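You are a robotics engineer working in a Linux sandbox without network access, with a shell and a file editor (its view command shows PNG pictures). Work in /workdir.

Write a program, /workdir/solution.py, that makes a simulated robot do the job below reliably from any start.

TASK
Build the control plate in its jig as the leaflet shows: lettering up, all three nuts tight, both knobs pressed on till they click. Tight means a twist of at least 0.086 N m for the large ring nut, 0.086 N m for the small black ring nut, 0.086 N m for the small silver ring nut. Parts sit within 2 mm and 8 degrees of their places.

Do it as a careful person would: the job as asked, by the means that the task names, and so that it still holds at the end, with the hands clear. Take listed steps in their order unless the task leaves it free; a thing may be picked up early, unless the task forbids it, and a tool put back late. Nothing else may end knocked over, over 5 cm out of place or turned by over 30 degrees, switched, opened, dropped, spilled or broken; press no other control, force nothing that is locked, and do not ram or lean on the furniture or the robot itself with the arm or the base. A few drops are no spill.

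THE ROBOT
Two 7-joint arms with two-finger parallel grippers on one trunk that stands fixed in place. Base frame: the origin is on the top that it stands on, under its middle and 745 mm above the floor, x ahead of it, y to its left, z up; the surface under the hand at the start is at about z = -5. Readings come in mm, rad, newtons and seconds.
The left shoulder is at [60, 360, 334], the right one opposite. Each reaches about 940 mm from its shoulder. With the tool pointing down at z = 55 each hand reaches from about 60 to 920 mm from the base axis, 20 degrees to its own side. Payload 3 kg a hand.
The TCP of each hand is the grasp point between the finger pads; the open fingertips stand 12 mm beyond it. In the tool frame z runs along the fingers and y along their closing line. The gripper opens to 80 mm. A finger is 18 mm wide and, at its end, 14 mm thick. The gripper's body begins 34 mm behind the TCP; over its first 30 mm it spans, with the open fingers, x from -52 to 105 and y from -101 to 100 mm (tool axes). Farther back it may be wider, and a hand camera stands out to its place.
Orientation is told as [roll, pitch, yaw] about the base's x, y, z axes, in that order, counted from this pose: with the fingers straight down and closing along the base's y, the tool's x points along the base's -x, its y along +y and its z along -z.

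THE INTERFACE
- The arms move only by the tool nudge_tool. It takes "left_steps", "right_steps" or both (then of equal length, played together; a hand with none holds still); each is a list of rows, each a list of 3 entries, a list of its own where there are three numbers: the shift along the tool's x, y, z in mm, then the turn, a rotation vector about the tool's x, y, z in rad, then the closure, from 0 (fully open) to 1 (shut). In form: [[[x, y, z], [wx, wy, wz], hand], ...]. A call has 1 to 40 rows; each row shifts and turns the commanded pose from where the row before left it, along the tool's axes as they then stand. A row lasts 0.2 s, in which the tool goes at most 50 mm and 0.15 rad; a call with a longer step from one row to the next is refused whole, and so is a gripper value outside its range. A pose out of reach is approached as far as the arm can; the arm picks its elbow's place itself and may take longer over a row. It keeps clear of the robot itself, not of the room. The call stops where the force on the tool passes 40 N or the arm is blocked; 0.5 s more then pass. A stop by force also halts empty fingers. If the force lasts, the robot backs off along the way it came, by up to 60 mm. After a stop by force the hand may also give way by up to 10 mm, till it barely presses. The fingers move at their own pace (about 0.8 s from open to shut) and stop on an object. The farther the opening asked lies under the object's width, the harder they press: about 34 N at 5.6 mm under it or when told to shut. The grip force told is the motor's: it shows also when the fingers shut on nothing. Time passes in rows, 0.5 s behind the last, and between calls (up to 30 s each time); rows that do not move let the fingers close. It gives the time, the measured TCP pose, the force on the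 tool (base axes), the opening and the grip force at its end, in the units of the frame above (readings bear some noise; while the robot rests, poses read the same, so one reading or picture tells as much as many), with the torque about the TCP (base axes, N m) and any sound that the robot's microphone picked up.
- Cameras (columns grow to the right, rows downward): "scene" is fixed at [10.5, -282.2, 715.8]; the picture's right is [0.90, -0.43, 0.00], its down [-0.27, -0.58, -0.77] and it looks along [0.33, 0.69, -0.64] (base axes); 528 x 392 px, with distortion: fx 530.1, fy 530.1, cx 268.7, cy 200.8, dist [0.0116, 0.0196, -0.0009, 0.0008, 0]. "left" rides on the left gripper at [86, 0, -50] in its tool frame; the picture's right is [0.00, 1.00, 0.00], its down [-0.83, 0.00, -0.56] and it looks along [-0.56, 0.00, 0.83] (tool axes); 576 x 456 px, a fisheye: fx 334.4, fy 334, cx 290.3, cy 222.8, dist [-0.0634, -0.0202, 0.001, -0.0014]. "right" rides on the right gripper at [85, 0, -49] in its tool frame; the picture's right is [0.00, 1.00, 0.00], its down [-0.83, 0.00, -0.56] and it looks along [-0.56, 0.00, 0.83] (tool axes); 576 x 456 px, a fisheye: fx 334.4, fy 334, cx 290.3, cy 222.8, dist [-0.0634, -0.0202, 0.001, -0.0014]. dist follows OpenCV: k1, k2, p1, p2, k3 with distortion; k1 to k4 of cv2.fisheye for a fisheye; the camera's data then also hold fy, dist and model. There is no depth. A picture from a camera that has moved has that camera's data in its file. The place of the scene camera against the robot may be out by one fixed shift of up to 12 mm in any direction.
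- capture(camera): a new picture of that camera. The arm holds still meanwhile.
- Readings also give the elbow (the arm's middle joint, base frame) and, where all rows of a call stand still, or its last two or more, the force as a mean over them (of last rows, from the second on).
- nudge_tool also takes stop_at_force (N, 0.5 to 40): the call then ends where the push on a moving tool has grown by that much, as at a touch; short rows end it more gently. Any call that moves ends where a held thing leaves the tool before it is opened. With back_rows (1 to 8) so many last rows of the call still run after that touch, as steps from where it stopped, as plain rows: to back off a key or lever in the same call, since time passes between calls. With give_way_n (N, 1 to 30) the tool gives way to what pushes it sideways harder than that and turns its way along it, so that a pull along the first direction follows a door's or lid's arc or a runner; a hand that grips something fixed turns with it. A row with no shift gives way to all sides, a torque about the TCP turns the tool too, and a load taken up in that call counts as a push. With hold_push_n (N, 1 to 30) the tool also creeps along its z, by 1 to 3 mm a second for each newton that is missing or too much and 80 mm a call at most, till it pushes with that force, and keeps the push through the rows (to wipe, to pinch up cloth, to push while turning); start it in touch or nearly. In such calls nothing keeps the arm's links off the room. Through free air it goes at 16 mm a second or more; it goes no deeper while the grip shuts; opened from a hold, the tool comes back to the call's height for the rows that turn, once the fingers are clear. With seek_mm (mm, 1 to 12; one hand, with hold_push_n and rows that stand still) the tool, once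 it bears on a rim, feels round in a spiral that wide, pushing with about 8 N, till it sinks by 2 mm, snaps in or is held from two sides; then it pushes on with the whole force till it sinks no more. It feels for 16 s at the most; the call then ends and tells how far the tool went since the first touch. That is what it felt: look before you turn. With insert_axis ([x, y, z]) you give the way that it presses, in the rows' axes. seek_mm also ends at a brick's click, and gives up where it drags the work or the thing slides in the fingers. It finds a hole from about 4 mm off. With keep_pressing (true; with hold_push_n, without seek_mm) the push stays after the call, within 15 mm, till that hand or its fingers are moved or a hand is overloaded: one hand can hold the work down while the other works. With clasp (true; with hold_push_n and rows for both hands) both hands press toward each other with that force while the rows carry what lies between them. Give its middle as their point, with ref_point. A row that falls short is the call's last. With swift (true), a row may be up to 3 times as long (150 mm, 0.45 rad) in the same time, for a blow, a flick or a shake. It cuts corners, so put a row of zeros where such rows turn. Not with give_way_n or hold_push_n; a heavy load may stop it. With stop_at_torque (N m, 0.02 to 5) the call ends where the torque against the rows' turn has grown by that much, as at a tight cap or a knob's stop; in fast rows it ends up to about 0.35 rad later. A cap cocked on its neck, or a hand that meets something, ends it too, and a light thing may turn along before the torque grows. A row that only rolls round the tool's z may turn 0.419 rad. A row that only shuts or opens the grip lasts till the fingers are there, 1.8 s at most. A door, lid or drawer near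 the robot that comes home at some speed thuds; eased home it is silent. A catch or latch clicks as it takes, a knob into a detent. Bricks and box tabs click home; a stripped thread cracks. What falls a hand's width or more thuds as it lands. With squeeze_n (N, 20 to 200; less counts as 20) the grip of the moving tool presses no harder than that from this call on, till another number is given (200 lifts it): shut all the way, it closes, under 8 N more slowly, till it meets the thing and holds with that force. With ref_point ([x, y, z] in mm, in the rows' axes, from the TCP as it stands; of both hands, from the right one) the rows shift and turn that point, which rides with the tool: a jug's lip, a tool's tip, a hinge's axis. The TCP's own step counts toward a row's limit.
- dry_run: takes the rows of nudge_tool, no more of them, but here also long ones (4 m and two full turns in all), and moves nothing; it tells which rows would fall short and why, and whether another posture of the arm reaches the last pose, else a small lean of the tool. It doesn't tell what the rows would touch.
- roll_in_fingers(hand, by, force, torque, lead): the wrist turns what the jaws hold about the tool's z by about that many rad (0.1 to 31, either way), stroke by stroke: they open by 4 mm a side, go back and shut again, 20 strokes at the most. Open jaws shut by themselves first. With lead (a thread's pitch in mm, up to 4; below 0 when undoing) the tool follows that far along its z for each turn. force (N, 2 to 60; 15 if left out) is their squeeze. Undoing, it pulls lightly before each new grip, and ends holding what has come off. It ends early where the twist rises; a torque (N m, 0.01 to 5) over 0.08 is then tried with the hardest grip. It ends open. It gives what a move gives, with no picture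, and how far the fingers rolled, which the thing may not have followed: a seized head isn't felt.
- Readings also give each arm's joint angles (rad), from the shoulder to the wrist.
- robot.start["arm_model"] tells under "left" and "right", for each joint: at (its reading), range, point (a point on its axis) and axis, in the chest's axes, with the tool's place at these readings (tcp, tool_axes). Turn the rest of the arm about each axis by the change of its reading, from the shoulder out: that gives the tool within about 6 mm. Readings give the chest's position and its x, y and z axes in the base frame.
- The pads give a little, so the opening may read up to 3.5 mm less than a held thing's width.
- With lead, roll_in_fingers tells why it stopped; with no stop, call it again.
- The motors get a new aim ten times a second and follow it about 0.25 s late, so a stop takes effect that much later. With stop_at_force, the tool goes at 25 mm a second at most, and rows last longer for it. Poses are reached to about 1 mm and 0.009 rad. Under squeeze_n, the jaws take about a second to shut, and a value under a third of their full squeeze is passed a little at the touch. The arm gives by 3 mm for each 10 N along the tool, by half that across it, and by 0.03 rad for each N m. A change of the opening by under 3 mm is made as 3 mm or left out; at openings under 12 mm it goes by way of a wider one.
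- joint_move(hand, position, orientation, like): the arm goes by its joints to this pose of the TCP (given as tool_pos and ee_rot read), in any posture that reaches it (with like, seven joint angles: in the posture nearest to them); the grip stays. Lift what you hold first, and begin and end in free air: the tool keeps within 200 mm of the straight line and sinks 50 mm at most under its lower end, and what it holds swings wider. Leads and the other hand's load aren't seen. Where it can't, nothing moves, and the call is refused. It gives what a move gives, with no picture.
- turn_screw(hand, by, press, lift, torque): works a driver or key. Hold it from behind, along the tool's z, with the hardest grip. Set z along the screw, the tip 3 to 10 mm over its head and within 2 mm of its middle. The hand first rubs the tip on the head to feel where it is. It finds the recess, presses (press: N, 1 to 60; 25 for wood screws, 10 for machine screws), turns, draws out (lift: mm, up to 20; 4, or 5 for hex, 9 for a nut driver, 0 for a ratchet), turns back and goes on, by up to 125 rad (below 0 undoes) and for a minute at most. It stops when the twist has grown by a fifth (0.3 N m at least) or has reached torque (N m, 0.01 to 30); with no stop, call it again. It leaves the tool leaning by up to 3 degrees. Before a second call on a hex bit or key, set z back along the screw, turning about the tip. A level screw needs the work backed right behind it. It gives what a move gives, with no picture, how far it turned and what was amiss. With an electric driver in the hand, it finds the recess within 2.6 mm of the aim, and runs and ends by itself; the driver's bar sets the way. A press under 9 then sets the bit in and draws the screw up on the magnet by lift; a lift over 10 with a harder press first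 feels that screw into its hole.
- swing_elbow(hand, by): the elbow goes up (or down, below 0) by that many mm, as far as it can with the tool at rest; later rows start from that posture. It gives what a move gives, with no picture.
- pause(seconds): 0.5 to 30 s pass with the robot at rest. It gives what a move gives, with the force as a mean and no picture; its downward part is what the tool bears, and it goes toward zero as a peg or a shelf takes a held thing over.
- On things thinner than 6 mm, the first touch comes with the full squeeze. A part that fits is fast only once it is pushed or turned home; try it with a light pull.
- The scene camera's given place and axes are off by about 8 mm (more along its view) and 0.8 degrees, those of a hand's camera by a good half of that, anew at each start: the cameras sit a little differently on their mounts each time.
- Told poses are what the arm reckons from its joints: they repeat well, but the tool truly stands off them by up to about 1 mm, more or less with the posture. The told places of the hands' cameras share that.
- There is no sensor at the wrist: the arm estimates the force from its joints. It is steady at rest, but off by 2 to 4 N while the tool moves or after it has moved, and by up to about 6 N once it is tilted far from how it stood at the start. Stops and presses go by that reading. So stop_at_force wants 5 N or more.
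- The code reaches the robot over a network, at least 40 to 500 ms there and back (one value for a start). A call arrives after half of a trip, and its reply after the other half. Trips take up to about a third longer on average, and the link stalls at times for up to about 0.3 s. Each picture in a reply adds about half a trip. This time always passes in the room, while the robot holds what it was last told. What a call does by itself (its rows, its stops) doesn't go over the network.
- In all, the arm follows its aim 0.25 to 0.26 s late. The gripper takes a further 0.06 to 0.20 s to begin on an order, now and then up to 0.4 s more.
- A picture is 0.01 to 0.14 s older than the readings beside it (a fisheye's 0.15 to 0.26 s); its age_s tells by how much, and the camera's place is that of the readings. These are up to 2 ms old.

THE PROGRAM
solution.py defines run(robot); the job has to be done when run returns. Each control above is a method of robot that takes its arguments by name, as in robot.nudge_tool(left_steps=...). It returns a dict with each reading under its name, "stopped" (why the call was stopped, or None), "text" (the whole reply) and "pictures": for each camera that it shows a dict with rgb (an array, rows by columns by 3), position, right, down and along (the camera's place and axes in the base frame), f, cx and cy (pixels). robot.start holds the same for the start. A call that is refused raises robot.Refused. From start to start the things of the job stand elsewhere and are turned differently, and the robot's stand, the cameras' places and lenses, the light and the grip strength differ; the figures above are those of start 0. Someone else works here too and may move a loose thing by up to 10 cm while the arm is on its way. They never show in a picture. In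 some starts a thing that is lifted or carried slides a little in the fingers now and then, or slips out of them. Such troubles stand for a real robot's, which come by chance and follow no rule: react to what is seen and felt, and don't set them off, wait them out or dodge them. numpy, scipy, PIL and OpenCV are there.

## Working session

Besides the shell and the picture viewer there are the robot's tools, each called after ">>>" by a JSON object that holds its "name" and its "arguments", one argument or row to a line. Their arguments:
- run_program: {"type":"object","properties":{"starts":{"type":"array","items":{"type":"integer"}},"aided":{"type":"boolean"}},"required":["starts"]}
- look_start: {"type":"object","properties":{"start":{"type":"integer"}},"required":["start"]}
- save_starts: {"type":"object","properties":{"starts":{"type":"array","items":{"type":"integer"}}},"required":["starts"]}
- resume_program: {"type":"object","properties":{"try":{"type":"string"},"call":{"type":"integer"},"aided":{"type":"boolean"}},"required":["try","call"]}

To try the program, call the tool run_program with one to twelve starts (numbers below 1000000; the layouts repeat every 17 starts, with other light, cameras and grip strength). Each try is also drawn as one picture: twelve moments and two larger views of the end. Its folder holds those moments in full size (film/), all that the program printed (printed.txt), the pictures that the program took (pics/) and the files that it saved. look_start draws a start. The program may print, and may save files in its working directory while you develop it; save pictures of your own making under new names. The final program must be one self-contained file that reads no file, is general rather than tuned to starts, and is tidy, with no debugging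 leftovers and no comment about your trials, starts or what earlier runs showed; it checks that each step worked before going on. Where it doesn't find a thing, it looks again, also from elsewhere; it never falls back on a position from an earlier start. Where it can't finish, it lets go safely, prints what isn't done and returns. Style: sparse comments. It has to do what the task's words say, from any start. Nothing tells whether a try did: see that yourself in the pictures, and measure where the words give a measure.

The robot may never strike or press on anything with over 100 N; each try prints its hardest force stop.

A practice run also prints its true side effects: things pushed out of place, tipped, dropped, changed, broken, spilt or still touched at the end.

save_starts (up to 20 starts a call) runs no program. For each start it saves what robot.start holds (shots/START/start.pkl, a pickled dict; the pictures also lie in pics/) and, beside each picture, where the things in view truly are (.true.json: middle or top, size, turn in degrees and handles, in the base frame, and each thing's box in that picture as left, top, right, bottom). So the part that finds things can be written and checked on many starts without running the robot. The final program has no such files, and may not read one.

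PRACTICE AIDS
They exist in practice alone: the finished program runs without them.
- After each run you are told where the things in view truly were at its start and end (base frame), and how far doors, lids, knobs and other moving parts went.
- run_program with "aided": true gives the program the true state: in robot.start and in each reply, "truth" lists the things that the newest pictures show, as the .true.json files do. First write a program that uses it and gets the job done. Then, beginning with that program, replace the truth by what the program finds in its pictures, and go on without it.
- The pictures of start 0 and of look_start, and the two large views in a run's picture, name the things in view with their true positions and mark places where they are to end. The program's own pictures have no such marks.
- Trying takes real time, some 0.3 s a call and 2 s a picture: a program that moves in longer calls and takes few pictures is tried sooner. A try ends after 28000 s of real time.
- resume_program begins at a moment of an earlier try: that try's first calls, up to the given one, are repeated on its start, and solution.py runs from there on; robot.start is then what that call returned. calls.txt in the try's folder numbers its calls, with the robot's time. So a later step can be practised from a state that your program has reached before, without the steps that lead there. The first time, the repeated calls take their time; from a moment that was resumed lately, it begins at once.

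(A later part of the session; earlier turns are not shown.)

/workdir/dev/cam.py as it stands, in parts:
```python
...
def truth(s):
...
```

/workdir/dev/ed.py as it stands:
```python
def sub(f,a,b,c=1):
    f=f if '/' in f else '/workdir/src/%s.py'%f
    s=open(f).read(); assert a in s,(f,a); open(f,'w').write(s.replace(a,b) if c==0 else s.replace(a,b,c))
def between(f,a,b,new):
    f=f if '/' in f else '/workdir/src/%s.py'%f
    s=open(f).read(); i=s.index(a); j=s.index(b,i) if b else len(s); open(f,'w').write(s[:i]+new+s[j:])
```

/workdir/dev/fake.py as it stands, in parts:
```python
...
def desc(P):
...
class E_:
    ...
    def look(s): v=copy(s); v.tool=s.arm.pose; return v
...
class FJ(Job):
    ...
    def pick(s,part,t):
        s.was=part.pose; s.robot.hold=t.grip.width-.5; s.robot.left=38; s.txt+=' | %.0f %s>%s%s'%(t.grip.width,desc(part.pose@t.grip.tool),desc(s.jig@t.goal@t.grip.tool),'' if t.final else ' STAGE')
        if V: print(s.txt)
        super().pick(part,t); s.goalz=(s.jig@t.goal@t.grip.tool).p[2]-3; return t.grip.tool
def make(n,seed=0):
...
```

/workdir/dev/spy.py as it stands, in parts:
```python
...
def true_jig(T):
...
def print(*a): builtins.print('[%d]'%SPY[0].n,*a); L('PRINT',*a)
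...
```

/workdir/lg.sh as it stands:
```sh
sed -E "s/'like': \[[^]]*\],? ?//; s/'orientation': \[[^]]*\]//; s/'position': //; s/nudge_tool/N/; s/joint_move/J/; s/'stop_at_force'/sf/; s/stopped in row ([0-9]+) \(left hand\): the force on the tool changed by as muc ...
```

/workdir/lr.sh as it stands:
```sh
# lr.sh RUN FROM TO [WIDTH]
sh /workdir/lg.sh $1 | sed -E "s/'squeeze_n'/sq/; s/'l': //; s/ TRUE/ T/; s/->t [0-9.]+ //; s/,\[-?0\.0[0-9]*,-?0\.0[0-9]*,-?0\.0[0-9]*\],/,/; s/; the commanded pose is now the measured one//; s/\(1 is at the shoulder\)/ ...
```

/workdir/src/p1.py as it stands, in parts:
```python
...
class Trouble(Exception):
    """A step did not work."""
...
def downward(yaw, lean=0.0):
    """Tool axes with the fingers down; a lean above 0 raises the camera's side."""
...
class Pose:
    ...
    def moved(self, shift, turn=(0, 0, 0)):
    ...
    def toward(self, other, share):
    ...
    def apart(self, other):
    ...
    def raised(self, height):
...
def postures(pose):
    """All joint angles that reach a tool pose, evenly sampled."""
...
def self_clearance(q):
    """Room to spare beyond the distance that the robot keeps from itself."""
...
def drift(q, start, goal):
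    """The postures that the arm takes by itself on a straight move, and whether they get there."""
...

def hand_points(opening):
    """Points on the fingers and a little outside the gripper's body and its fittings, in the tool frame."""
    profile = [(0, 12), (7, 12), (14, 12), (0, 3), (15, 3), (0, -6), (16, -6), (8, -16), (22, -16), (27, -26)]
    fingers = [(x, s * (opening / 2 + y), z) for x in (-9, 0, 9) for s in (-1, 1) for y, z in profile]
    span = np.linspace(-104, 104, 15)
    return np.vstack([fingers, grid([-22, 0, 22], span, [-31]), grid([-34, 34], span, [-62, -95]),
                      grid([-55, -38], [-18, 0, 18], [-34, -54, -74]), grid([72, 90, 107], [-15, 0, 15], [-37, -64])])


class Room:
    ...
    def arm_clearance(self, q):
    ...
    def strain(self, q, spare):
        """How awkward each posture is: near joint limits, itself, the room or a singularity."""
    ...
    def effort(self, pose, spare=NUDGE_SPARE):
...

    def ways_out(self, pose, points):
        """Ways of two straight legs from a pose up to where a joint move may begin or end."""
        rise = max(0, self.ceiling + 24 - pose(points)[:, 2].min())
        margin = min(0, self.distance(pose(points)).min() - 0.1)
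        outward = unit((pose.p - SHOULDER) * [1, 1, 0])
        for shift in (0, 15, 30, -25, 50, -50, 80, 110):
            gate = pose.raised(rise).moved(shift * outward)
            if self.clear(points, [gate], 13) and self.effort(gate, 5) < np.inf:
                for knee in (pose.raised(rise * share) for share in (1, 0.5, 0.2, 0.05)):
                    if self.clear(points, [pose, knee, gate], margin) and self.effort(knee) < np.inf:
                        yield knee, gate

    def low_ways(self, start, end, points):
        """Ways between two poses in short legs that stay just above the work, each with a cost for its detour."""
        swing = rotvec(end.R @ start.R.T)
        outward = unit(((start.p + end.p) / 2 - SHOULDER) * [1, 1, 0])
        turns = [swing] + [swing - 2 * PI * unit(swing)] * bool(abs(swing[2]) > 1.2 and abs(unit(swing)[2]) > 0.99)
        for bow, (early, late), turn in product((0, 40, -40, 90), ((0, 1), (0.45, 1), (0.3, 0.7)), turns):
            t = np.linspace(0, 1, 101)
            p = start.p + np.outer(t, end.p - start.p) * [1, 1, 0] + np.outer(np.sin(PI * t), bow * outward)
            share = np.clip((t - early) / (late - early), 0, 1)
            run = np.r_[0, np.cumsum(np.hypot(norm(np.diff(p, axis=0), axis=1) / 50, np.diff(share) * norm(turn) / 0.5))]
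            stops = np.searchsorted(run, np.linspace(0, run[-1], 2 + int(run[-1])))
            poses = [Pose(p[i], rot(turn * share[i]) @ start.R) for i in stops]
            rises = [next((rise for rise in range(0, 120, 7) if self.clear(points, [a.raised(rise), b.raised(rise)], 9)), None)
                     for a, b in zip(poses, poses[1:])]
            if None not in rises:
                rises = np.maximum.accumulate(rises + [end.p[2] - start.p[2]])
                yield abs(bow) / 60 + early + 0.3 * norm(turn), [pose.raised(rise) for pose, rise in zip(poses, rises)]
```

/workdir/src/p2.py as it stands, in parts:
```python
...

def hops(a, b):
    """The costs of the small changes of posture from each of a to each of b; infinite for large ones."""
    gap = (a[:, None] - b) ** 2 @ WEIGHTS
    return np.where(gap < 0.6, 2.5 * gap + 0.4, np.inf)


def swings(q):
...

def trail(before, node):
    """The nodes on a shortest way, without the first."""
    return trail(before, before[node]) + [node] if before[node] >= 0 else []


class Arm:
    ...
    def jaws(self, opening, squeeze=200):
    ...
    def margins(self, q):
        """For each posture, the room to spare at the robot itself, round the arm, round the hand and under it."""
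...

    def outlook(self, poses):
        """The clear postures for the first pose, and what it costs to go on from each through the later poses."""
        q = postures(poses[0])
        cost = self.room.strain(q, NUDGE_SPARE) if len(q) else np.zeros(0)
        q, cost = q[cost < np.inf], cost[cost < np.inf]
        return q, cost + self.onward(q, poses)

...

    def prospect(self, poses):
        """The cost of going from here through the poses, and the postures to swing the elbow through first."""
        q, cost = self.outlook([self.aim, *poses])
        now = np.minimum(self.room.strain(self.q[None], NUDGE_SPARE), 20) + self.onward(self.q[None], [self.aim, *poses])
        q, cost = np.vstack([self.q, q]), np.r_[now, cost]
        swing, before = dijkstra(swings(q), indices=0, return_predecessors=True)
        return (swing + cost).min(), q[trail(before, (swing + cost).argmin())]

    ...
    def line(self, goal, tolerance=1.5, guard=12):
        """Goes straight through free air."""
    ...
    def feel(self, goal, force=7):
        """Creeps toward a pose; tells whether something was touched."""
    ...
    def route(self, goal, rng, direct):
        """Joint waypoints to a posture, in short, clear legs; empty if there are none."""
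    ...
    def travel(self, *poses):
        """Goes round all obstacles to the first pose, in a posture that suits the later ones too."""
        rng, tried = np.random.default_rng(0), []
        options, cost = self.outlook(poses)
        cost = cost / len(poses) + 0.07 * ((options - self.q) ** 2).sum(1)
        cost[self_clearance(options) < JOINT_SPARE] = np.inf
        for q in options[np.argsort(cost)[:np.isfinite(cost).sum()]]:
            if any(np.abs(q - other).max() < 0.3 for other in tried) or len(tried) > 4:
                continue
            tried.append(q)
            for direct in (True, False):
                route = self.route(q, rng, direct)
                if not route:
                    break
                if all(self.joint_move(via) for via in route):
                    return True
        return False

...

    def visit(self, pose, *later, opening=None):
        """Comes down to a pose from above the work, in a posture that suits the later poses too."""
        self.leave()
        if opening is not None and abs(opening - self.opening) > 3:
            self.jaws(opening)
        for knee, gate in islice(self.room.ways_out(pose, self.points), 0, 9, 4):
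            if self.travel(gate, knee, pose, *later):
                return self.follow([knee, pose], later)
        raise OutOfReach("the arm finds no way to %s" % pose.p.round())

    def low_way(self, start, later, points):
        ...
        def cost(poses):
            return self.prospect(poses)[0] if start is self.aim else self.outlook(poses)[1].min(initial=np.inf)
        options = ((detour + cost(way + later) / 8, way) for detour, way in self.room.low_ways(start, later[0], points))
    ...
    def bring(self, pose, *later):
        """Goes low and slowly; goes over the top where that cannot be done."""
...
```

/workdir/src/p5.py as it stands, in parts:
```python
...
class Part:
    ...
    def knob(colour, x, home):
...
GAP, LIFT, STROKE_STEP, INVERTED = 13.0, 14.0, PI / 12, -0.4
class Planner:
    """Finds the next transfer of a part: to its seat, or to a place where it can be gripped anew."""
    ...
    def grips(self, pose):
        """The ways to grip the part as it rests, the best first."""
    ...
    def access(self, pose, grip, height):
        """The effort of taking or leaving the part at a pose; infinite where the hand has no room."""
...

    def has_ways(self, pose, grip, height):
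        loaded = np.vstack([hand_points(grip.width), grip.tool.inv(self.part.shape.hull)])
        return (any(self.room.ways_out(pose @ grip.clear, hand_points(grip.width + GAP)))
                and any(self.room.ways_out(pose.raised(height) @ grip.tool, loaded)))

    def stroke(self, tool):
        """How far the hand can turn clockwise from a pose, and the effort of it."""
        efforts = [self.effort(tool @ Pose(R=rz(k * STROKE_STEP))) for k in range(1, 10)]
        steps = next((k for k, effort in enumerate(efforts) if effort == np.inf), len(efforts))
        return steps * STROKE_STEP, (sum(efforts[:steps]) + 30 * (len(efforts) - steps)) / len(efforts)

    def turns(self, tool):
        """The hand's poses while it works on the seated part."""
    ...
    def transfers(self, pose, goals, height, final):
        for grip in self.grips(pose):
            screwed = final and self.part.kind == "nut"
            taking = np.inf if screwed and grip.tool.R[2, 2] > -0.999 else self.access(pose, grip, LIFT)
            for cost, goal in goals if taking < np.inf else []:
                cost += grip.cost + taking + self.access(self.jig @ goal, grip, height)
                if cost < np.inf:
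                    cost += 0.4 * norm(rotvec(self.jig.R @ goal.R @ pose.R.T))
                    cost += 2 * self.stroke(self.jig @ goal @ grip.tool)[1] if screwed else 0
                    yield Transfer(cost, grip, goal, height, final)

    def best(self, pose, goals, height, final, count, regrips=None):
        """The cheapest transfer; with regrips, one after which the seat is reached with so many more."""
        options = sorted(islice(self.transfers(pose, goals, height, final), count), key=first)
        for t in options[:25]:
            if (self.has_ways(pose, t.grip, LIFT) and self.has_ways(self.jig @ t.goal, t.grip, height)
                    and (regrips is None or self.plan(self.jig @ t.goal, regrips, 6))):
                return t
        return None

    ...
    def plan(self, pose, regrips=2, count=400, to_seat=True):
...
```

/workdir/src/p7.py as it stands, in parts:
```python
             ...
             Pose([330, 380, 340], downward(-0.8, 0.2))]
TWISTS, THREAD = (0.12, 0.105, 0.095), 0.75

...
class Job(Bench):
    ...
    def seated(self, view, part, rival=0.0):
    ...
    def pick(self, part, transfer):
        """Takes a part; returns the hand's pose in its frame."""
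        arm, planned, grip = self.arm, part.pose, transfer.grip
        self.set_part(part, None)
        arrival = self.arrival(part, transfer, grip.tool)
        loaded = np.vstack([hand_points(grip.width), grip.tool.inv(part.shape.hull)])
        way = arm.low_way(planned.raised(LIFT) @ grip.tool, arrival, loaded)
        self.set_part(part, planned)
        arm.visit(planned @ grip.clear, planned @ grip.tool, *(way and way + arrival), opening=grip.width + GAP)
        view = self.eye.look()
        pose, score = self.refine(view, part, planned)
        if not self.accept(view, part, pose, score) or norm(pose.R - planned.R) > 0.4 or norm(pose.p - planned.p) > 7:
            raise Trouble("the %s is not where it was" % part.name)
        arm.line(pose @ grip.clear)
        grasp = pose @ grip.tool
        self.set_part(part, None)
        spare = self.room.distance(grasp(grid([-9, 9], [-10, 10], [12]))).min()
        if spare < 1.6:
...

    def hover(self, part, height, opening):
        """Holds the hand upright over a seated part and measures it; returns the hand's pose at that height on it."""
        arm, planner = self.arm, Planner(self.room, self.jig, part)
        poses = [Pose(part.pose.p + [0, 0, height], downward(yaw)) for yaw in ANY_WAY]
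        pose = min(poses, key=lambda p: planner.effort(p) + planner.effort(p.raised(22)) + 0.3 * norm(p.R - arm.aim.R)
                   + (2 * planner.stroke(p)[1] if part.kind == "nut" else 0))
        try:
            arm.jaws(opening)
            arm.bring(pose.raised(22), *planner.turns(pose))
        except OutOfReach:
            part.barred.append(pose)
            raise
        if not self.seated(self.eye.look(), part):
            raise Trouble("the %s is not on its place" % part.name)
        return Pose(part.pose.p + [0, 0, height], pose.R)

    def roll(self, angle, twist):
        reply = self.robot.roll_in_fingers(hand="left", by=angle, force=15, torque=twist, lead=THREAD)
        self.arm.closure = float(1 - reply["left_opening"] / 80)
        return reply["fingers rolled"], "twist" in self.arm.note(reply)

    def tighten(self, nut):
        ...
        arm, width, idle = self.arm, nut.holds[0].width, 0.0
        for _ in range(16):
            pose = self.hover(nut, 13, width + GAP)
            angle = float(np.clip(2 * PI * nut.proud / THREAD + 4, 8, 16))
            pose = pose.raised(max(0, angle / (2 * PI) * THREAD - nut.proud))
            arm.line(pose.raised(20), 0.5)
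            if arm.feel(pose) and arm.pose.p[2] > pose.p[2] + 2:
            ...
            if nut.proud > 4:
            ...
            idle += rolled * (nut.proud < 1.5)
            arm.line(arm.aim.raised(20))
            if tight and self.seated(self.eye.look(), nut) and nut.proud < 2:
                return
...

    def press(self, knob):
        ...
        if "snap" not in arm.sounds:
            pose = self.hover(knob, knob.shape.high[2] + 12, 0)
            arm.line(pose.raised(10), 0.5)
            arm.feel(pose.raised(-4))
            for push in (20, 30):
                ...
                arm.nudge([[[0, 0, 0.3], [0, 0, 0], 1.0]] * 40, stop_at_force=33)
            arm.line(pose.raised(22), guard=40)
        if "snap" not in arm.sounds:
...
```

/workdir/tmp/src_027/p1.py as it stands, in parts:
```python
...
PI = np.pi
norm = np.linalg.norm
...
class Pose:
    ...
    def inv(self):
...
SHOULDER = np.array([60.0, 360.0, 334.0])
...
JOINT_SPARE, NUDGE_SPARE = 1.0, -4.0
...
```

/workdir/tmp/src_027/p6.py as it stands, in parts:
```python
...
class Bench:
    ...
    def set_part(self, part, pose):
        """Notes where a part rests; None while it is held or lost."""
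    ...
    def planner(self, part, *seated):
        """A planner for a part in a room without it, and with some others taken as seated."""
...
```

```bash
cd /workdir && cat > tmp/a.py <<'E'
__name__='x'
exec(open('/workdir/dev/fake.py').read())
b=make(5)
for p in b.parts: b.set_part(p,b.jig@p.seat)
for z in (60,70,83,95,105,130):
  for y in (PI,PI*.75,PI/4):
    q=postures(Pose([242,381,z],downward(y)))
    if not len(q): print(z,y,'none'); continue
    sc=self_clearance(q); ac=b.room.arm_clearance(q); 
    o=np.argsort(-sc)[:2]
    print(z,round(y,2),len(q),[(q[i].round(2).tolist(),sc[i].round(),ac[i].round()) for i in o])
import glob,json
for n in sorted(int(d.split('/')[-1]) for d in glob.glob('shots/*')):
    J=true_jig(truth(n)); print(n,n%17,J.p,round(norm((J.p-SHOULDER)[:2])),end=' | ')
E
python3 tmp/a.py | sed 's/np.float64//g'; grep -n "def knob_shape" -A8 src/p4.py
```

```text
60 3.14 61 [([-0.49, 0.15, 0.64, 2.9, 2.51, -0.15, 0.76], (18.0), (54.0)), ([0.15, 0.15, -0.45, 2.87, -2.69, -0.15, -0.74], (18.0), (54.0))]
60 2.36 61 [([0.22, 0.15, -0.56, 2.88, -2.59, -0.15, -1.67], (-7.0), (54.0)), ([0.05, 0.15, -0.29, 2.85, -2.86, -0.15, -1.3], (-7.0), (54.0))]
60 0.79 50 [([0.19, 0.15, -0.52, 2.88, -2.63, -0.15, -3.19], (-5.0), (54.0)), ([2.79, -0.15, -2.74, 2.86, 2.74, -0.15, -1.91], (-5.0), (54.0))]
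70 3.14 68 [([-0.62, 0.12, 0.68, 2.87, 2.72, -0.19, 0.47], (17.0), (54.0)), ([2.41, -0.13, -2.32, 2.88, 2.62, -0.19, 0.6], (17.0), (54.0))]
70 2.36 68 [([-0.51, 0.12, 0.53, 2.86, 2.81, -0.19, -0.45], (-7.0), (54.0)), ([0.54, 0.13, -0.87, 2.89, -2.59, -0.19, -1.67], (-7.0), (54.0))]
70 0.79 57 [([2.51, -0.13, -2.44, 2.87, 2.71, -0.19, -1.87], (-6.0), (54.0)), ([-2.57, -0.14, 2.21, 2.9, -2.55, -0.2, -3.29], (-6.0), (54.0))]
83 3.14 67 [([2.25, -0.08, -2.25, 2.86, 2.86, -0.24, 0.27], (11.0), (54.0)), ([-0.89, 0.08, 0.89, 2.86, 2.86, -0.24, 0.27], (11.0), (54.0))]
83 2.36 67 [([-2.42, -0.09, 2.17, 2.86, -2.82, -0.24, -1.34], (-7.0), (54.0)), ([-0.91, 0.09, 0.92, 2.86, 2.85, -0.24, -0.49], (-7.0), (54.0))]
83 0.79 58 [([-2.45, -0.09, 2.21, 2.86, -2.84, -0.24, -2.89], (-7.0), (54.0)), ([-2.24, -0.11, 1.95, 2.88, -2.7, -0.24, -3.08], (-7.0), (54.0))]
95 3.14 64 [([-1.51, 0.08, 1.51, 2.86, 2.86, -0.28, 0.27], (-14.0), (54.0)), ([1.63, -0.08, -1.63, 2.86, 2.86, -0.28, 0.27], (-14.0), (54.0))]
95 2.36 64 [([-1.51, 0.08, 1.51, 2.86, 2.86, -0.28, -0.51], (-14.0), (54.0)), ([1.28, 0.08, -1.51, 2.87, -2.85, -0.28, -1.3], (-14.0), (54.0))]
95 0.79 55 [([-1.51, 0.08, 1.51, 2.86, 2.86, -0.28, -2.08], (-14.0), (54.0)), ([1.63, -0.08, -1.63, 2.86, 2.86, -0.28, -2.08], (-14.0), (54.0))]
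105 3.14 63 [([-1.94, 0.1, 1.94, 2.87, 2.86, -0.32, 0.27], (-11.0), (54.0)), ([1.2, -0.1, -1.2, 2.87, 2.86, -0.32, 0.27], (-11.0), (54.0))]
105 2.36 63 [([-1.94, 0.1, 1.94, 2.87, 2.86, -0.32, -0.51], (-11.0), (54.0)), ([-1.46, -0.11, 1.21, 2.87, -2.83, -0.32, -1.33], (-12.0), (54.0))]
105 0.79 54 [([-1.94, 0.1, 1.94, 2.87, 2.86, -0.32, -2.08], (-11.0), (54.0)), ([-1.94, 0.1, 1.94, 2.87, 2.85, -0.32, -2.08], (-11.0), (54.0))]
130 3.14 47 [([-2.43, 0.17, 2.43, 2.87, 2.86, -0.42, 0.27], (7.0), (54.0)), ([-2.39, 0.18, 2.4, 2.87, 2.84, -0.42, 0.29], (6.0), (54.0))]
130 2.36 46 [([-2.42, 0.17, 2.42, 2.87, 2.86, -0.42, -0.51], (2.0), (54.0)), ([-2.37, 0.18, 2.39, 2.87, 2.83, -0.42, -0.48], (2.0), (54.0))]
130 0.79 48 [([-1.0, -0.18, 0.76, 2.87, -2.83, -0.42, -2.89], (3.0), (54.0)), ([-1.08, -0.2, 0.82, 2.88, -2.78, -0.43, -2.96], (1.0), (54.0))]
0 0 [308. 375.   9.] 248 | 1 1 [270. 341.  11.] 211 | 2 2 [294. 208.  14.] 279 | 3 3 [297. 281.   4.] 250 | 4 4 [296. 434.  10.] 247 | 5 5 [242. 381.   9.] 183 | 6 6 [302. 449.   6.] 258 | 7 7 [254. 387.  12.] 196 | 8 8 [273. 365.   8.] 213 | 9 9 [290. 265.  10.] 249 | 10 10 [308. 232.   8.] 279 | 11 11 [298. 416.   4.] 244 | 12 12 [299. 408.   7.] 244 | 13 13 [304. 260.  14.] 264 | 14 14 [271. 308.  11.] 217 | 15 15 [265. 371.  14.] 205 | 16 16 [336. 207.   7.] 316 | 50:def knob_shape(colour):
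51-    return Shape([rod(9.75, 0, 14.5, colour), rod(9.5, 14.5, 17.2, colour, taper=0.64),
52-                  rod(6.1, 17.2, 18, colour, taper=0.33)])
53-
54-
55-def finger_shape(opening):
56-    spans = [(9.5, 0, 15, -6.5, 12.3), (11.5, 7, 31, -35, -6)]
57-    return Shape([box(-x, x, *sorted([s * (opening / 2 + a), s * (opening / 2 + b)]), z0, z1, "black")
58-                  for s in (-1, 1) for x, a, b, z0, z1 in spans] + [box(-22, 22, -110, 110, -60, -33, "black")], 500)
```

```bash
cd /workdir && cp -r src tmp/src_028 && cat > tmp/e.py <<'E'
exec(open('dev/ed.py').read())
between('p2','    def outlook(self, poses):','    def prospect(','''    @lru_cache(300)
    def outlook(self, *poses):
        """The clear postures for the first pose, and what it costs to go on from each through the later poses."""
        q = postures(poses[0])
        cost = self.room.strain(q, NUDGE_SPARE) if len(q) else np.zeros(0)
        q, cost = q[cost < np.inf], cost[cost < np.inf]
        return q, cost + self.onward(q, *poses)

    def onward(self, q, here, *poses):
        if not poses or not len(q):
            return np.zeros(len(q))
        if here.apart(poses[0]) > 35:
            poses = here.toward(poses[0], 1 / (1 + here.apart(poses[0]) // 35)), *poses
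        later, cost = self.outlook(*poses)
        if np.isinf(cost).all():
            return np.full(len(q), np.inf)
        cost = (dijkstra(swings(later)) + cost).min(1)
        path, arrived = drift(q, here, poses[0])
        return (hops(path[-1], later) + cost).min(1) + 5 * (~arrived | np.isinf(self.room.strain(path[-1], NUDGE_SPARE)))

''')
sub('p2','self.outlook([self.aim, *poses])','self.outlook(self.aim, *poses)')
sub('p2','self.onward(self.q[None], [self.aim, *poses])','self.onward(self.q[None], self.aim, *poses)')
sub('p2','options, cost = self.outlook(poses)','options, cost = self.outlook(*poses)')
sub('p2','self.outlook(poses)[1].min(initial=np.inf)','self.outlook(*poses)[1].min(initial=np.inf)')
sub('p2','''        for knee, gate in islice(self.room.ways_out(pose, self.points), 0, 9, 4):
            if self.travel(gate, knee, pose, *later):''','''        for knee, gate in islice(self.ways_in(self.points, pose, *later), 0, 9, 4):
            if self.travel(gate, knee, pose, *later):''')
sub('p2','''    def visit(self, pose''','''    def ways_in(self, points, *poses):
        """The ways down to the first pose on which some posture leads on through all of them."""
        return ((knee, gate) for knee, gate in self.room.ways_out(poses[0], points)
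                if self.outlook(gate, knee, *poses)[1].min(initial=np.inf) < np.inf)

    def visit(self, pose''')
E
python3 tmp/e.py; cat > tmp/a.py <<'E'
__name__='x'
exec(open('/workdir/dev/fake.py').read())
b=make(7)
p=b.parts[0]; b.set_part(p,b.jig@p.seat)
part=b.parts[1]; pl=b.planner(part); print(part.pose.p,b.jig.inv(part.pose.p),np.degrees(part.pose.yaw))
G=pl.grips(part.pose); print(len(G))
k=0
for g in G:
    a=pl.access(part.pose,g,LIFT)
    if a<np.inf:
        k+=1
        at=part.pose@g.tool; q,c=b.arm.outlook(at)
        if k<45: print(g.width,desc(at),'%.1f %.1f'%(g.cost,a),pl.has_ways(part.pose,g,LIFT),len(list(b.arm.ways_in(hand_points(g.width+GAP),part.pose@g.clear,at))),q[c.argmin()].round(2))
print(k)
E
python3 tmp/a.py
```

```text
[121.895 508.774  -2.   ] [-128.521 -125.551  -14.   ] 76.0
936
7.8 (122 509 36 y-134 l0) 1.8 10.0 True 2 [-0.77  0.2  -0.05  2.96  2.46  0.02  0.66]
7.8 (122 509 36 y-89 l0) 1.8 9.5 True 2 [-0.77  0.2  -0.05  2.96  2.46  0.02  1.45]
7.8 (123 509 37 y-149 l-10) 3.1 4.9 False 12 [-0.49  0.36 -0.79  2.85 -2.41 -0.21 -1.45]
7.8 (123 510 37 y-134 l-10) 3.1 4.1 False 8 [-0.54  0.38 -0.81  2.86 -2.31 -0.24 -1.36]
7.8 (123 510 37 y-119 l-10) 3.1 4.6 False 8 [-0.64  0.37 -0.77  2.86 -2.27 -0.26 -1.2 ]
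7.8 (122 510 37 y-104 l-10) 3.1 4.7 False 4 [-0.78  0.36 -0.69  2.87 -2.26 -0.26 -1.01]
7.8 (122 510 37 y-89 l-10) 3.1 4.5 False 8 [-0.97  0.33 -0.57  2.87 -2.27 -0.25 -0.81]
23.5 (124 504 26 y-104 l-10) 4.0 5.6 False 4 [-1.01  0.37 -0.43  2.85 -2.37 -0.19 -0.88]
7.8 (120 508 38 y-149 l-20) 4.2 5.4 True 0 [-0.07  0.69 -1.07  2.8  -2.18 -0.5  -1.55]
7.8 (122 509 38 y-164 l-30) 5.2 9.1 True 9 [-0.85  0.55  0.18  2.65  2.54 -0.53  0.21]
7.8 (122 509 38 y-149 l-30) 5.2 4.8 True 16 [-2.1  -1.21  1.98  2.98  1.38  1.3   1.93]
7.8 (122 509 38 y-134 l-30) 5.2 5.1 True 16 [ 1.01  1.43 -1.17  2.95  1.46  1.59  2.04]
7.8 (122 508 38 y-104 l-30) 5.2 10.0 False 4 [ 0.3   0.34 -1.21  3.02  0.8   0.71 -3.59]
7.8 (122 509 38 y16 l30) 5.2 9.0 True 9 [-0.88  0.55  0.21  2.65  2.52 -0.53 -2.9 ]
6 (122 509 44 y-134 l0) 6.0 10.0 True 2 [-1.36  0.16 -0.12  2.95 -2.54 -0.04 -1.27]
6 (122 509 44 y-89 l0) 6.0 9.4 True 2 [-1.36  0.16 -0.12  2.95 -2.54 -0.04 -0.49]
7.8 (124 509 39 y16 l40) 6.5 3.5 True 16 [ 0.87  0.81 -1.1   2.97  0.91  0.87 -1.06]
7.8 (123 510 39 y31 l40) 6.5 3.1 True 16 [ 0.7   0.75 -1.13  2.93  0.84  0.92 -0.91]
7.8 (123 510 39 y46 l40) 6.5 4.6 True 8 [ 0.55  0.71 -1.14  2.9   0.83  0.98 -0.79]
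6 (119 507 45 y-149 l-10) 7.0 7.9 False 7 [-0.39  0.35 -0.91  2.88 -2.4  -0.23 -1.49]
6 (119 506 45 y-134 l-10) 7.0 4.8 False 4 [-0.47  0.36 -0.88  2.88 -2.36 -0.26 -1.31]
6 (120 505 45 y-119 l-10) 7.0 5.6 False 4 [-0.56  0.35 -0.84  2.88 -2.31 -0.28 -1.16]
6 (121 505 45 y-104 l-10) 7.0 5.7 False 4 [-0.7   0.33 -0.76  2.88 -2.31 -0.28 -0.96]
6 (122 505 45 y-89 l-10) 7.0 5.1 False 8 [-0.91  0.31 -0.61  2.88 -2.34 -0.26 -0.72]
7.8 (125 510 38 y16 l50) 7.5 1.4 True 20 [-1.27  0.26  0.39  2.88 -0.67  0.94  0.09]
7.8 (125 511 38 y31 l50) 7.5 0.8 True 20 [ 0.39  0.58 -0.98  2.86  0.41  0.92 -0.61]
7.8 (126 509 38 y1 l55) 7.9 5.5 True 20 [-0.92  0.29  0.2   2.88 -0.75  0.98  0.07]
7.8 (125 511 38 y31 l55) 7.9 0.4 True 16 [ 0.14  0.5  -0.81  2.81  0.19  0.95 -0.44]
6 (120 508 46 y-149 l-20) 8.4 5.6 True 0 [-0.04  0.67 -1.1   2.8  -2.23 -0.51 -1.5 ]
6 (121 509 47 y-164 l-30) 9.4 10.4 True 9 [-0.82  0.52  0.14  2.65  2.6  -0.53  0.14]
6 (121 508 47 y-149 l-30) 9.4 5.4 True 16 [ 1.1   1.29 -1.19  2.99  1.39  1.38  1.92]
6 (121 508 47 y-134 l-30) 9.4 5.2 True 12 [-2.12 -1.43  1.94  2.96  1.43  1.6   2.04]
6 (122 508 47 y-104 l-30) 9.4 11.8 False 4 [ 0.45  0.36 -1.35  3.03  0.8   0.76 -3.59]
6 (122 508 47 y-74 l-30) 9.4 9.1 True 4 [ 0.46  0.77 -1.37  3.01  1.31  1.21 -3.59]
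6 (121 509 47 y16 l30) 9.4 10.3 True 9 [-0.82  0.52  0.14  2.65  2.6  -0.53 -3.  ]
6 (123 509 47 y16 l40) 10.5 3.8 True 16 [ 0.95  0.87 -1.15  2.98  0.94  0.94 -1.09]
6 (122 509 47 y31 l40) 10.5 3.3 True 16 [ 0.75  0.75 -1.18  2.94  0.83  0.95 -0.91]
6 (122 509 47 y46 l40) 10.5 4.6 True 8 [ 0.63  0.76 -1.2   2.91  0.87  1.04 -0.82]
6 (124 509 46 y16 l50) 11.5 1.6 True 20 [-1.62  0.28  0.7   2.88 -0.74  1.02  0.14]
6 (124 510 46 y31 l50) 11.5 0.8 True 20 [ 0.48  0.6  -1.05  2.86  0.45  0.96 -0.65]
6 (124 509 45 y1 l58) 12.0 5.6 True 20 [-0.7   0.28  0.03  2.87 -0.66  1.    0.01]
6 (124 510 45 y31 l58) 12.0 0.4 True 16 [ 0.12  0.48 -0.8   2.79  0.13  1.01 -0.4 ]
6 (125 509 46 y1 l55) 12.1 6.3 True 20 [-1.14  0.27  0.4   2.89 -0.78  1.04  0.09]
6 (124 510 46 y31 l55) 12.1 0.4 True 20 [ 0.2   0.49 -0.88  2.82  0.19  0.98 -0.45]
48
```

>>> {"name": "save_starts", "arguments": {
  "starts": [22,39,56,73,24,41,58,75]
}}

```text
shots/22: start.pkl, pics/000_scene.true.json, pics/000_right.true.json, pics/000_left.true.json
shots/39: start.pkl, pics/000_scene.true.json, pics/000_right.true.json, pics/000_left.true.json
shots/56: start.pkl, pics/000_scene.true.json, pics/000_right.true.json, pics/000_left.true.json
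shots/73: start.pkl, pics/000_scene.true.json, pics/000_right.true.json, pics/000_left.true.json
shots/24: start.pkl, pics/000_scene.true.json, pics/000_right.true.json, pics/000_left.true.json
shots/41: start.pkl, pics/000_scene.true.json, pics/000_right.true.json, pics/000_left.true.json
shots/58: start.pkl, pics/000_scene.true.json, pics/000_right.true.json, pics/000_left.true.json
shots/75: start.pkl, pics/000_scene.true.json, pics/000_right.true.json, pics/000_left.true.json
```

```bash
cd /workdir && cat > tmp/a.py <<'E'
__name__='x'
exec(open('/workdir/dev/fake.py').read())
for n in (5,22,39,56,73,7,24,41,58,75):
    T=truth(n); J=true_jig(T); print(n,J.p,round(np.degrees(J.yaw),1),T['blue volume pot']['centre'],T['green tone pot']['centre'])
b=make(7)
p=b.parts[0]; b.set_part(p,b.jig@p.seat)
part=b.parts[1]; pl=b.planner(part)
t=pl.plan(part.pose); g=t.grip; at=part.pose@g.tool
b.arm.jaws(g.width+GAP)
for knee,gate in b.arm.ways_in(hand_points(g.width+GAP),part.pose@g.clear,at):
    q,c=b.arm.outlook(gate,knee,part.pose@g.clear,at)
    print(desc(knee),desc(gate),[(q[i].round(2).tolist(),c[i].round(),self_clearance(q[i][None]).round()) for i in np.argsort(c)[:3]])
    rng=np.random.default_rng(0)
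    print(b.arm.q,b.arm.margins(q[c.argmin()][None]),b.arm.route(q[c.argmin()],rng,True))
E
python3 tmp/a.py| sed 's/np.float64//g'
```

```text
5 [242. 381.   9.] -83.0 [324.0, 271.0, 31.0] [364.0, 561.0, 3.0]
22 [242. 381.  10.] -83.0 [324.0, 271.0, 32.0] [364.0, 561.0, 5.0]
39 [242. 381.  13.] -83.0 [324.0, 271.0, 35.0] [365.0, 561.0, 8.0]
56 [242. 381.   6.] -83.0 [324.0, 271.0, 28.0] [364.0, 561.0, 1.0]
73 [242. 381.   8.] -83.0 [324.0, 271.0, 30.0] [364.0, 561.0, 2.0]
7 [254. 387.  12.] -87.0 [125.0, 508.0, 20.0] [143.0, 238.0, 20.0]
24 [254. 386.   7.] -87.0 [125.0, 508.0, 15.0] [143.0, 238.0, 15.0]Traceback (most recent call last):
  File "/workdir/tmp/a.py", line 4, in <module>
    T=truth(n); J=true_jig(T); print(n,J.p,round(np.degrees(J.yaw),1),T['blue volume pot']['centre'],T['green tone pot']['centre'])
                  ~~~~~~~~^^^
  File "<string>", line 3, in true_jig
KeyError: 'alloy jig'
```

```bash
cd /workdir && sed -i 's/^for n in (5,22.*/for n in ():/' tmp/a.py && python3 tmp/a.py| sed 's/np.float64//g'
```

```text
(122 509 71 y-134 l0) (141 555 104 y-134 l0) [([0.17, 0.2, -1.55, 2.82, -2.56, -0.37, -1.12], (64.0), array([16.])), ([0.23, 0.34, -1.67, 2.88, -2.26, -0.45, -1.48], (inf), array([2.])), ([0.21, 0.28, -1.63, 2.85, -2.38, -0.41, -1.34], (inf), array([15.]))]
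[-0.311 -0.433 -0.005  2.44  -0.003  1.133 -0.316] [[15.592  8.23  30.    24.   ]] [array([-0.124, -0.294, -0.286,  2.537, -1.171,  0.312, -0.389]), array([-0.043, -0.322, -0.662,  2.615, -1.825,  0.097, -0.737]), array([ 0.038, -0.35 , -1.038,  2.692, -2.478, -0.118, -1.086]), array([ 0.174,  0.202, -1.547,  2.819, -2.562, -0.374, -1.117])]
(122 509 64 y-134 l0) (141 555 104 y-134 l0) [([0.2, 0.25, -1.61, 2.84, -2.44, -0.4, -1.26], (53.0), array([15.])), ([0.21, 0.28, -1.63, 2.85, -2.38, -0.41, -1.34], (53.0), array([15.])), ([0.19, 0.23, -1.58, 2.83, -2.5, -0.38, -1.19], (54.0), array([15.]))]
[-0.311 -0.433 -0.005  2.44  -0.003  1.133 -0.316] [[15.036 12.922 30.    24.   ]] [array([-0.112, -0.274, -0.311,  2.545, -1.124,  0.303, -0.447]), array([-0.027, -0.295, -0.696,  2.627, -1.759,  0.085, -0.817]), array([ 0.058, -0.316, -1.081,  2.708, -2.395, -0.133, -1.187]), array([ 0.194,  0.237, -1.56 ,  2.864, -2.373, -0.436, -1.278]), array([ 0.204,  0.252, -1.609,  2.842, -2.441, -0.397, -1.264])]
```

```bash
cd /workdir && cat > tmp/e.py <<'E'
exec(open('dev/ed.py').read())
s=open('src/p2.py').read()
def cut(a,b):
    global s
    i=s.index(a); j=s.index(b,i); t=s[i:j]; s=s[:i]+s[j:]; return t
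hs=cut('def hops(','def trail(')
ou=cut('    @lru_cache(300)','    def prospect(').replace('self.room.','self.')
wi=cut('    def ways_in(','    def visit(').replace('self.room.','self.')
s=s.replace('self.outlook','self.room.outlook').replace('self.onward','self.room.onward').replace('self.ways_in','self.room.ways_in')
open('src/p2.py','w').write(s)
sub('p1','def hand_points(',hs+'def hand_points(')
sub('p1','    def ways_out(',ou+'    def ways_out(')
sub('p1','    def low_ways(',wi+'    def low_ways(')
between('p5','    def has_ways(','    def stroke(','''    def has_ways(self, pose, grip, height):
        at, loaded = pose @ grip.tool, np.vstack([hand_points(grip.width), grip.tool.inv(self.part.shape.hull)])
        return (any(self.room.ways_in(hand_points(grip.width + GAP), pose @ grip.clear, at))
                and any(self.room.ways_in(loaded, at.raised(height), at)))

''')
sub('p7','''        arm.visit(planned @ grip.clear, planned @ grip.tool, *(way and way + arrival), opening=grip.width + GAP)
''','''        poses = [planned @ grip.clear, planned @ grip.tool]
        if way and any(self.room.ways_in(hand_points(grip.width + GAP), *poses, *way, *arrival)):
            poses += way + arrival
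        arm.visit(*poses, opening=grip.width + GAP)
''')
between('p7','    def hover(','    def roll(','''    def hover(self, part, stances, opening):
        """Holds the hand over a seated part and measures it. A stance is a pose over the part and one to work on it,
        both from the part's place; the handiest one is returned as it is for the part as measured."""
        arm, planner = self.arm, Planner(self.room, self.jig, part)

        def placed(stance):
            return [pose.moved(part.pose.p) for pose in stance]

        def cost(stance):
            above, at = placed(stance)
            turning = 2 * planner.stroke(at)[1] if part.kind == "nut" else 0
            return planner.effort(above) + planner.effort(at) + turning + 0.3 * norm(at.R - arm.aim.R) - 25 * above.tilt

        stance = min(stances, key=cost)
        above, at = placed(stance)
        try:
            arm.jaws(opening)
            arm.bring(above, *planner.turns(at))
        except OutOfReach:
            part.barred.append(at)
            raise
        if not self.seated(self.eye.look(), part):
            raise Trouble("the %s is not on its place" % part.name)
        return placed(stance)

''')
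sub('p7','''        for _ in range(16):
            pose = self.hover(nut, 13, width + GAP)
''','''        stances = [(Pose([0, 0, 35], downward(yaw, lean)), Pose([0, 0, 13], downward(yaw))) for yaw in ANY_WAY for lean in LEANS]
        for _ in range(16):
            above, pose = self.hover(nut, stances, width + GAP)
''')
sub('p7','arm.line(pose.raised(20), 0.5)','arm.line(above, 0.5)')
sub('p7','''            arm.line(arm.aim.raised(20))
''','''            arm.line(above)
''')
between('p7','''            pose = self.hover(knob''','''            arm.feel(pose.raised(-4))''','''            tips = [Pose([0, 0, knob.shape.high[2]], downward(yaw, lean)) @ Pose([7 * np.sign(lean), 0, -12])
                    for yaw in ANY_WAY for lean in LEANS]
            above, pose = self.hover(knob, [(pose.raised(22), pose) for pose in tips], 0)
            arm.line(pose.raised(10), 0.5)
''')
sub('p7','arm.line(pose.raised(22), guard=40)','arm.line(above, guard=40)')
sub('p7','TWISTS, THREAD = (0.12, 0.105, 0.095), 0.75','TWISTS, THREAD, LEANS = (0.12, 0.105, 0.095), 0.75, (0, -0.1, 0.1)')
E
python3 tmp/e.py; (timeout 560 python3 dev/fake.py 5 > tmp/f5.txt 2>&1 &  timeout 560 python3 dev/fake.py 7 > tmp/f7.txt 2>&1; wait); cat tmp/f5.txt tmp/f7.txt | cut -c1-330
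```

```text
== layout 5
toggle switch   7s N15 J1 1.2 L0.0 [28. 54.]  | 11 (165 616 49 y-38 l50)>(238 430 59 y-38 l50)
blue pot       20s N20 J13 3.8 L0.7 [-3. 54.]  | 18 (320 273 37 y-27 l-10)>(243 381 47 y-173 l-10)
green pot      47s N53 J23 10.3 L1.3 [-3. 23.]  | 8 (378 562 10 y3 l0)>(231 575 24 y-20 l0) STAGE | 8 (232 574 24 y160 l-15)>(274 328 66 y-53 l75) STAGE | 18 (271 332 56 y37 l-0)>(248 329 47 y-173 l0)
plate           9s N18 J8 2.5 L0.0 [-4. 45.]  | 36 (275 525 24 y97 l-20)>(249 321 52 y97 l-20)
large nut      11s N41 J8 3.4 L1.1 [-3. 54.]  | 18 (214 237 29 y172 l0)>(236 433 59 y-113 l0)
black nut       8s N36 J19 9.0 L3.6 [-2. 54.]  | 14 (221 185 29 y-98 l0)>(242 381 59 y-128 l0)
silver nut      8s N35 J11 5.5 L0.0 [-2. 54.]  | 14 (227 133 29 y-143 l0)>(248 329 59 y-143 l0)
black knob     12s N24 J7 1.9 L0.3 [ 2. 44.]  | 20 (303 218 31 y-158 l-10)>(243 381 68 y-158 l-10)
cream knob     10s N23 J6 1.8 L0.4 [ 3. 17.]  | 20 (310 161 31 y172 l-10)>(249 329 68 y172 l-10)
== layout 7
toggle switch   9s N12 J5 3.6 L1.6 [10. 23.]  | 11 (191 629 50 y78 l0)>(251 439 60 y78 l0)
blue pot       10s N17 J15 7.8 L1.9 [-4.  8.]  | 8 (122 509 36 y-134 l0)>(254 387 60 y63 l0)
FAILED the hand cannot get at the green pot
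plate          17s N16 J11 6.7 L2.5 [-2. 15.]  | 36 (291 642 26 y93 l0)>(251 441 54 y93 l0)
large nut       9s N45 J8 3.0 L0.5 [-3. 30.]  | 18 (216 245 32 y168 l0)>(251 439 62 y-87 l0)
black nut      10s N41 J16 6.7 L0.3 [ 1. 54.]  | 14 (219 193 32 y-102 l0)>(254 387 62 y-117 l0)
silver nut      9s N36 J6 1.4 L0.0 [-4. 54.]  | 14 (222 141 32 y-147 l0)>(257 335 62 y-132 l0)
black knob      8s N25 J8 2.0 L0.4 [ 1. 27.]  | 20 (304 219 34 y168 l-10)>(255 387 71 y168 l-10)
cream knob      9s N23 J5 1.1 L0.3 [16. 46.]  | 20 (306 162 34 y108 l-10)>(257 334 71 y138 l-10)
```

```bash
cd /workdir && cat > tmp/a.py <<'E'
__name__='x'
exec(open('/workdir/dev/fake.py').read())
b=make(7)
for p in b.parts[:2]: b.set_part(p,b.jig@p.seat)
part=b.parts[2]; pl=b.planner(part); print(part.pose.p,b.jig.inv(part.pose.p),np.degrees(part.pose.yaw))
G=pl.grips(part.pose); print(len(G))
k=0
for g in G:
    a=pl.access(part.pose,g,LIFT)
    if a<np.inf:
        k+=1
        at=part.pose@g.tool; q,c=pl.room.outlook(at); loaded=np.vstack([hand_points(g.width), g.tool.inv(part.shape.hull)])
        if k<45: print(g.width,desc(at),'%.1f %.1f'%(g.cost,a),len(list(pl.room.ways_out(part.pose@g.clear,hand_points(g.width+GAP)))),len(list(pl.room.ways_in(hand_points(g.width+GAP),part.pose@g.clear,at))),len(list(pl.room.ways_out(at.raised(LIFT),loaded))),len(list(pl.room.ways_in(loaded,at.raised(LIFT),at))),q[c.argmin()].round(2))
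print(k)
E
python3 tmp/a.py; ls runs | grep -E "start(7|24)$"; for r in $(ls runs | grep -E "start(7|24)$"); do echo $r; sh lg.sh $r | grep -E "PLAN green|PRINT|BUILT green" | cut -c1-170; done
```

```text
[139.94  238.936  -2.   ] [ 141.892 -121.653  -14.   ] 73.0
936
7.8 (139 241 38 y103 l-20) 4.2 6.1 16 4 9 0 [ 0.76  0.46  0.53  2.77  2.47 -0.41  0.61]
7.8 (139 241 38 y118 l-20) 4.2 6.6 6 0 6 0 [ 0.52  0.5   0.67  2.76  2.45 -0.43  0.79]
7.8 (139 240 38 y133 l-20) 4.2 6.4 6 0 6 0 [ 0.34  0.52  0.75  2.76  2.46 -0.42  0.94]
7.8 (138 240 38 y148 l-20) 4.2 5.6 16 4 9 0 [ 0.15  0.55  0.85  2.78  2.43 -0.41  1.13]
7.8 (140 239 38 y88 l-30) 5.2 8.6 10 2 10 0 [ 1.23  0.55  0.12  2.63  2.75 -0.51  0.14]
7.8 (140 239 38 y148 l-30) 5.2 8.4 5 0 4 0 [ 0.28  0.63  0.58  2.6   2.78 -0.53  0.66]
7.8 (140 239 38 y163 l-30) 5.2 7.6 10 10 10 0 [-0.01  0.69  0.77  2.65  2.64 -0.52  0.96]
7.8 (140 237 39 y88 l-40) 6.5 4.9 24 24 6 0 [ 0.83  0.13  0.32  3.01 -0.5   0.72 -3.09]
7.8 (139 236 38 y-107 l50) 7.5 6.7 24 24 24 24 [ 0.28  0.42  0.9   2.89 -0.89  1.1   0.28]
7.8 (140 235 38 y-92 l50) 7.5 2.5 28 28 24 24 [-0.11  0.68  1.07  2.83 -0.97  1.29  0.47]
7.8 (141 236 38 y-77 l50) 7.5 2.4 28 28 24 24 [-0.19  0.65  1.04  2.81 -0.85  1.22  0.5 ]
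7.8 (142 236 38 y-62 l50) 7.5 2.4 28 28 24 24 [-0.24  0.58  0.99  2.82 -0.69  1.11  0.5 ]
7.8 (142 236 38 y-47 l50) 7.5 2.5 28 28 24 24 [-0.39  0.59  0.99  2.83 -0.61  1.05  0.55]
7.8 (143 237 38 y-32 l50) 7.5 2.5 28 28 24 24 [-0.52  0.58  0.99  2.86 -0.53  0.98  0.59]
7.8 (140 235 38 y-92 l55) 7.9 1.8 28 28 28 28 [ 0.12  0.59  0.92  2.79 -0.83  1.25  0.4 ]
7.8 (141 235 38 y-77 l55) 7.9 1.3 28 28 28 28 [ 0.05  0.56  0.88  2.77 -0.69  1.19  0.41]
7.8 (142 236 38 y-62 l55) 7.9 1.2 28 28 28 28 [-0.02  0.53  0.84  2.78 -0.55  1.12  0.41]
7.8 (142 236 38 y-47 l55) 7.9 1.2 28 28 28 28 [-0.11  0.5   0.81  2.79 -0.41  1.06  0.41]
7.8 (143 237 38 y-32 l55) 7.9 1.3 28 28 28 28 [-0.25  0.49  0.81  2.82 -0.3   0.99  0.42]
7.8 (140 235 38 y-92 l58) 8.1 1.9 32 32 28 28 [ 0.16  0.62  0.9   2.76 -0.81  1.3   0.41]
7.8 (140 235 37 y-92 l60) 8.4 2.1 32 32 28 28 [ 0.18  0.66  0.88  2.72 -0.81  1.35  0.42]
6 (139 241 46 y103 l-20) 8.4 6.6 16 4 9 0 [ 0.71  0.44  0.57  2.77  2.49 -0.43  0.59]
6 (139 241 46 y118 l-20) 8.4 7.2 6 0 6 0 [ 0.46  0.48  0.72  2.77  2.46 -0.45  0.77]
6 (138 241 46 y133 l-20) 8.4 7.0 6 0 6 0 [ 0.28  0.51  0.81  2.77  2.47 -0.45  0.93]
6 (138 240 46 y148 l-20) 8.4 6.0 16 4 9 0 [ 0.1   0.53  0.89  2.78  2.46 -0.43  1.11]
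23.5 (142 236 27 y-107 l50) 8.5 7.9 28 28 24 24 [ 0.06  0.66  1.    2.84 -1.09  1.29  0.42]
7.8 (140 234 37 y-92 l63) 8.6 2.4 32 32 28 28 [ 0.21  0.69  0.86  2.69 -0.8   1.4   0.43]
7.8 (140 234 36 y-92 l68) 8.9 3.2 31 31 28 28 [ 0.26  0.76  0.82  2.64 -0.77  1.48  0.45]
7.8 (140 234 37 y-92 l65) 8.9 2.8 32 32 28 28 [ 0.24  0.73  0.84  2.66 -0.78  1.44  0.44]
6 (140 240 47 y88 l-30) 9.4 9.2 8 1 5 0 [ 1.26  0.52  0.08  2.63  2.79 -0.52  0.09]
6 (139 239 47 y163 l-30) 9.4 8.5 5 0 5 0 [-0.02  0.66  0.78  2.65  2.69 -0.53  0.91]
6 (139 237 46 y-107 l50) 11.5 5.8 24 24 24 24 [ 0.4   0.3   0.83  2.92 -0.78  1.03  0.19]
6 (140 237 46 y-92 l50) 11.5 2.7 28 28 24 24 [-0.02  0.5   1.04  2.86 -0.83  1.17  0.36]
6 (140 237 46 y-77 l50) 11.5 2.5 28 28 24 24 [-0.24  0.64  1.1   2.83 -0.84  1.24  0.5 ]
6 (141 237 46 y-62 l50) 11.5 2.5 28 28 24 24 [-0.33  0.6   1.07  2.83 -0.71  1.15  0.52]
6 (141 237 46 y-47 l50) 11.5 2.6 28 28 24 24 [-0.45  0.59  1.06  2.85 -0.62  1.08  0.56]
6 (142 238 46 y-32 l50) 11.5 2.6 28 28 24 24 [-0.59  0.58  1.05  2.87 -0.53  1.01  0.6 ]
6 (142 238 46 y-17 l50) 11.5 2.8 28 28 24 24 [ 1.4   0.25 -0.62  2.9   0.59  0.97 -0.13]
6 (142 239 46 y-2 l50) 11.5 5.8 24 24 20 20 [ 1.28  0.23 -0.61  2.94  0.72  0.96 -0.12]
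6 (140 237 45 y-92 l58) 12.0 1.5 28 28 28 28 [ 0.11  0.6   0.95  2.77 -0.8   1.31  0.4 ]
6 (140 237 45 y-77 l58) 12.0 0.9 32 32 28 28 [ 0.05  0.56  0.9   2.76 -0.66  1.25  0.4 ]
6 (141 237 45 y-62 l58) 12.0 0.8 32 32 28 28 [-0.02  0.52  0.85  2.76 -0.51  1.17  0.39]
6 (142 237 45 y-47 l58) 12.0 0.8 32 32 28 28 [-0.15  0.52  0.84  2.77 -0.4   1.12  0.41]
6 (142 238 45 y-32 l58) 12.0 0.9 32 32 28 28 [-0.22  0.48  0.8   2.81 -0.24  1.04  0.39]
65
025_start24
026_start24
027_start24
025_start24
026_start24
   ## PRINT Stopped: the blue pot is nowhere to be seen. Not fitted: toggle switch,blue pot,green pot,plate,large nut,black nut,silver nut,black knob,cream knob.
   ## PRINT real 401 s
027_start24
   ## PRINT Trying again: a straight move is out of reach.
   ## PRINT Trying again: a straight move was stopped.
   ## PRINT Trying again: the arm finds no way to [142. 554.  98.].
   ## PRINT Stopped: the hand cannot get at the blue pot. Not fitted: blue pot,green pot,plate,large nut,black nut,silver nut,black knob,cream knob.
   ## PRINT real 430 s
```

```bash
cd /workdir && cat > tmp/e.py <<'E'
exec(open('dev/ed.py').read())
between('p5','    def has_ways(','        at, loaded','''    @lru_cache(50)
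    def has_ways(self, pose, grip, height):
''')
sub('p5','''                if cost < np.inf:
                    cost += 0.4''','''                if cost < np.inf and self.has_ways(pose, grip, LIFT):
                    cost += 0.4''')
sub('p5','''            if (self.has_ways(pose, t.grip, LIFT) and self.has_ways(self.jig @ t.goal, t.grip, height)
                    and (regrips is None or self.plan(self.jig @ t.goal, regrips, 6))):
''','''            goal = self.jig @ t.goal
            if self.has_ways(goal, t.grip, height) and (regrips is None or self.plan(goal, regrips, 6)):
''')
sub('p7',' - 25 * above.tilt',' + 25 * (PI - above.tilt)')
sub('dev/fake.py',"""s.txt+=' | %.0f %s>%s%s'%(t.grip.width,""","""s.txt+=' | c%.0f/%.0f/%.0f w%.0f %s>%s%s'%(t.cost,s.planner(part).access(part.pose,t.grip,LIFT),s.planner(part).access(s.jig@t.goal,t.grip,t.height),t.grip.width,""")
E
python3 tmp/e.py; cat > dev/all.sh <<'E'
# all.sh LAYOUTS...
cd /workdir; rm -f tmp/f_*.txt; echo "$@" | tr ' ' '\n' | xargs -P2 -I{} sh -c 'python3 dev/fake.py {} > tmp/f_{}.txt 2>&1'
for n in "$@"; do cat tmp/f_$n.txt; done > tmp/fall.txt
E
time sh dev/all.sh 7 2 3 4 6 8 9 10; cut -c1-300 tmp/fall.txt
```

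```text
Still running in the background as job /tmp/bash_jobs.1000/2b362418a3aa (pid 6493).
```

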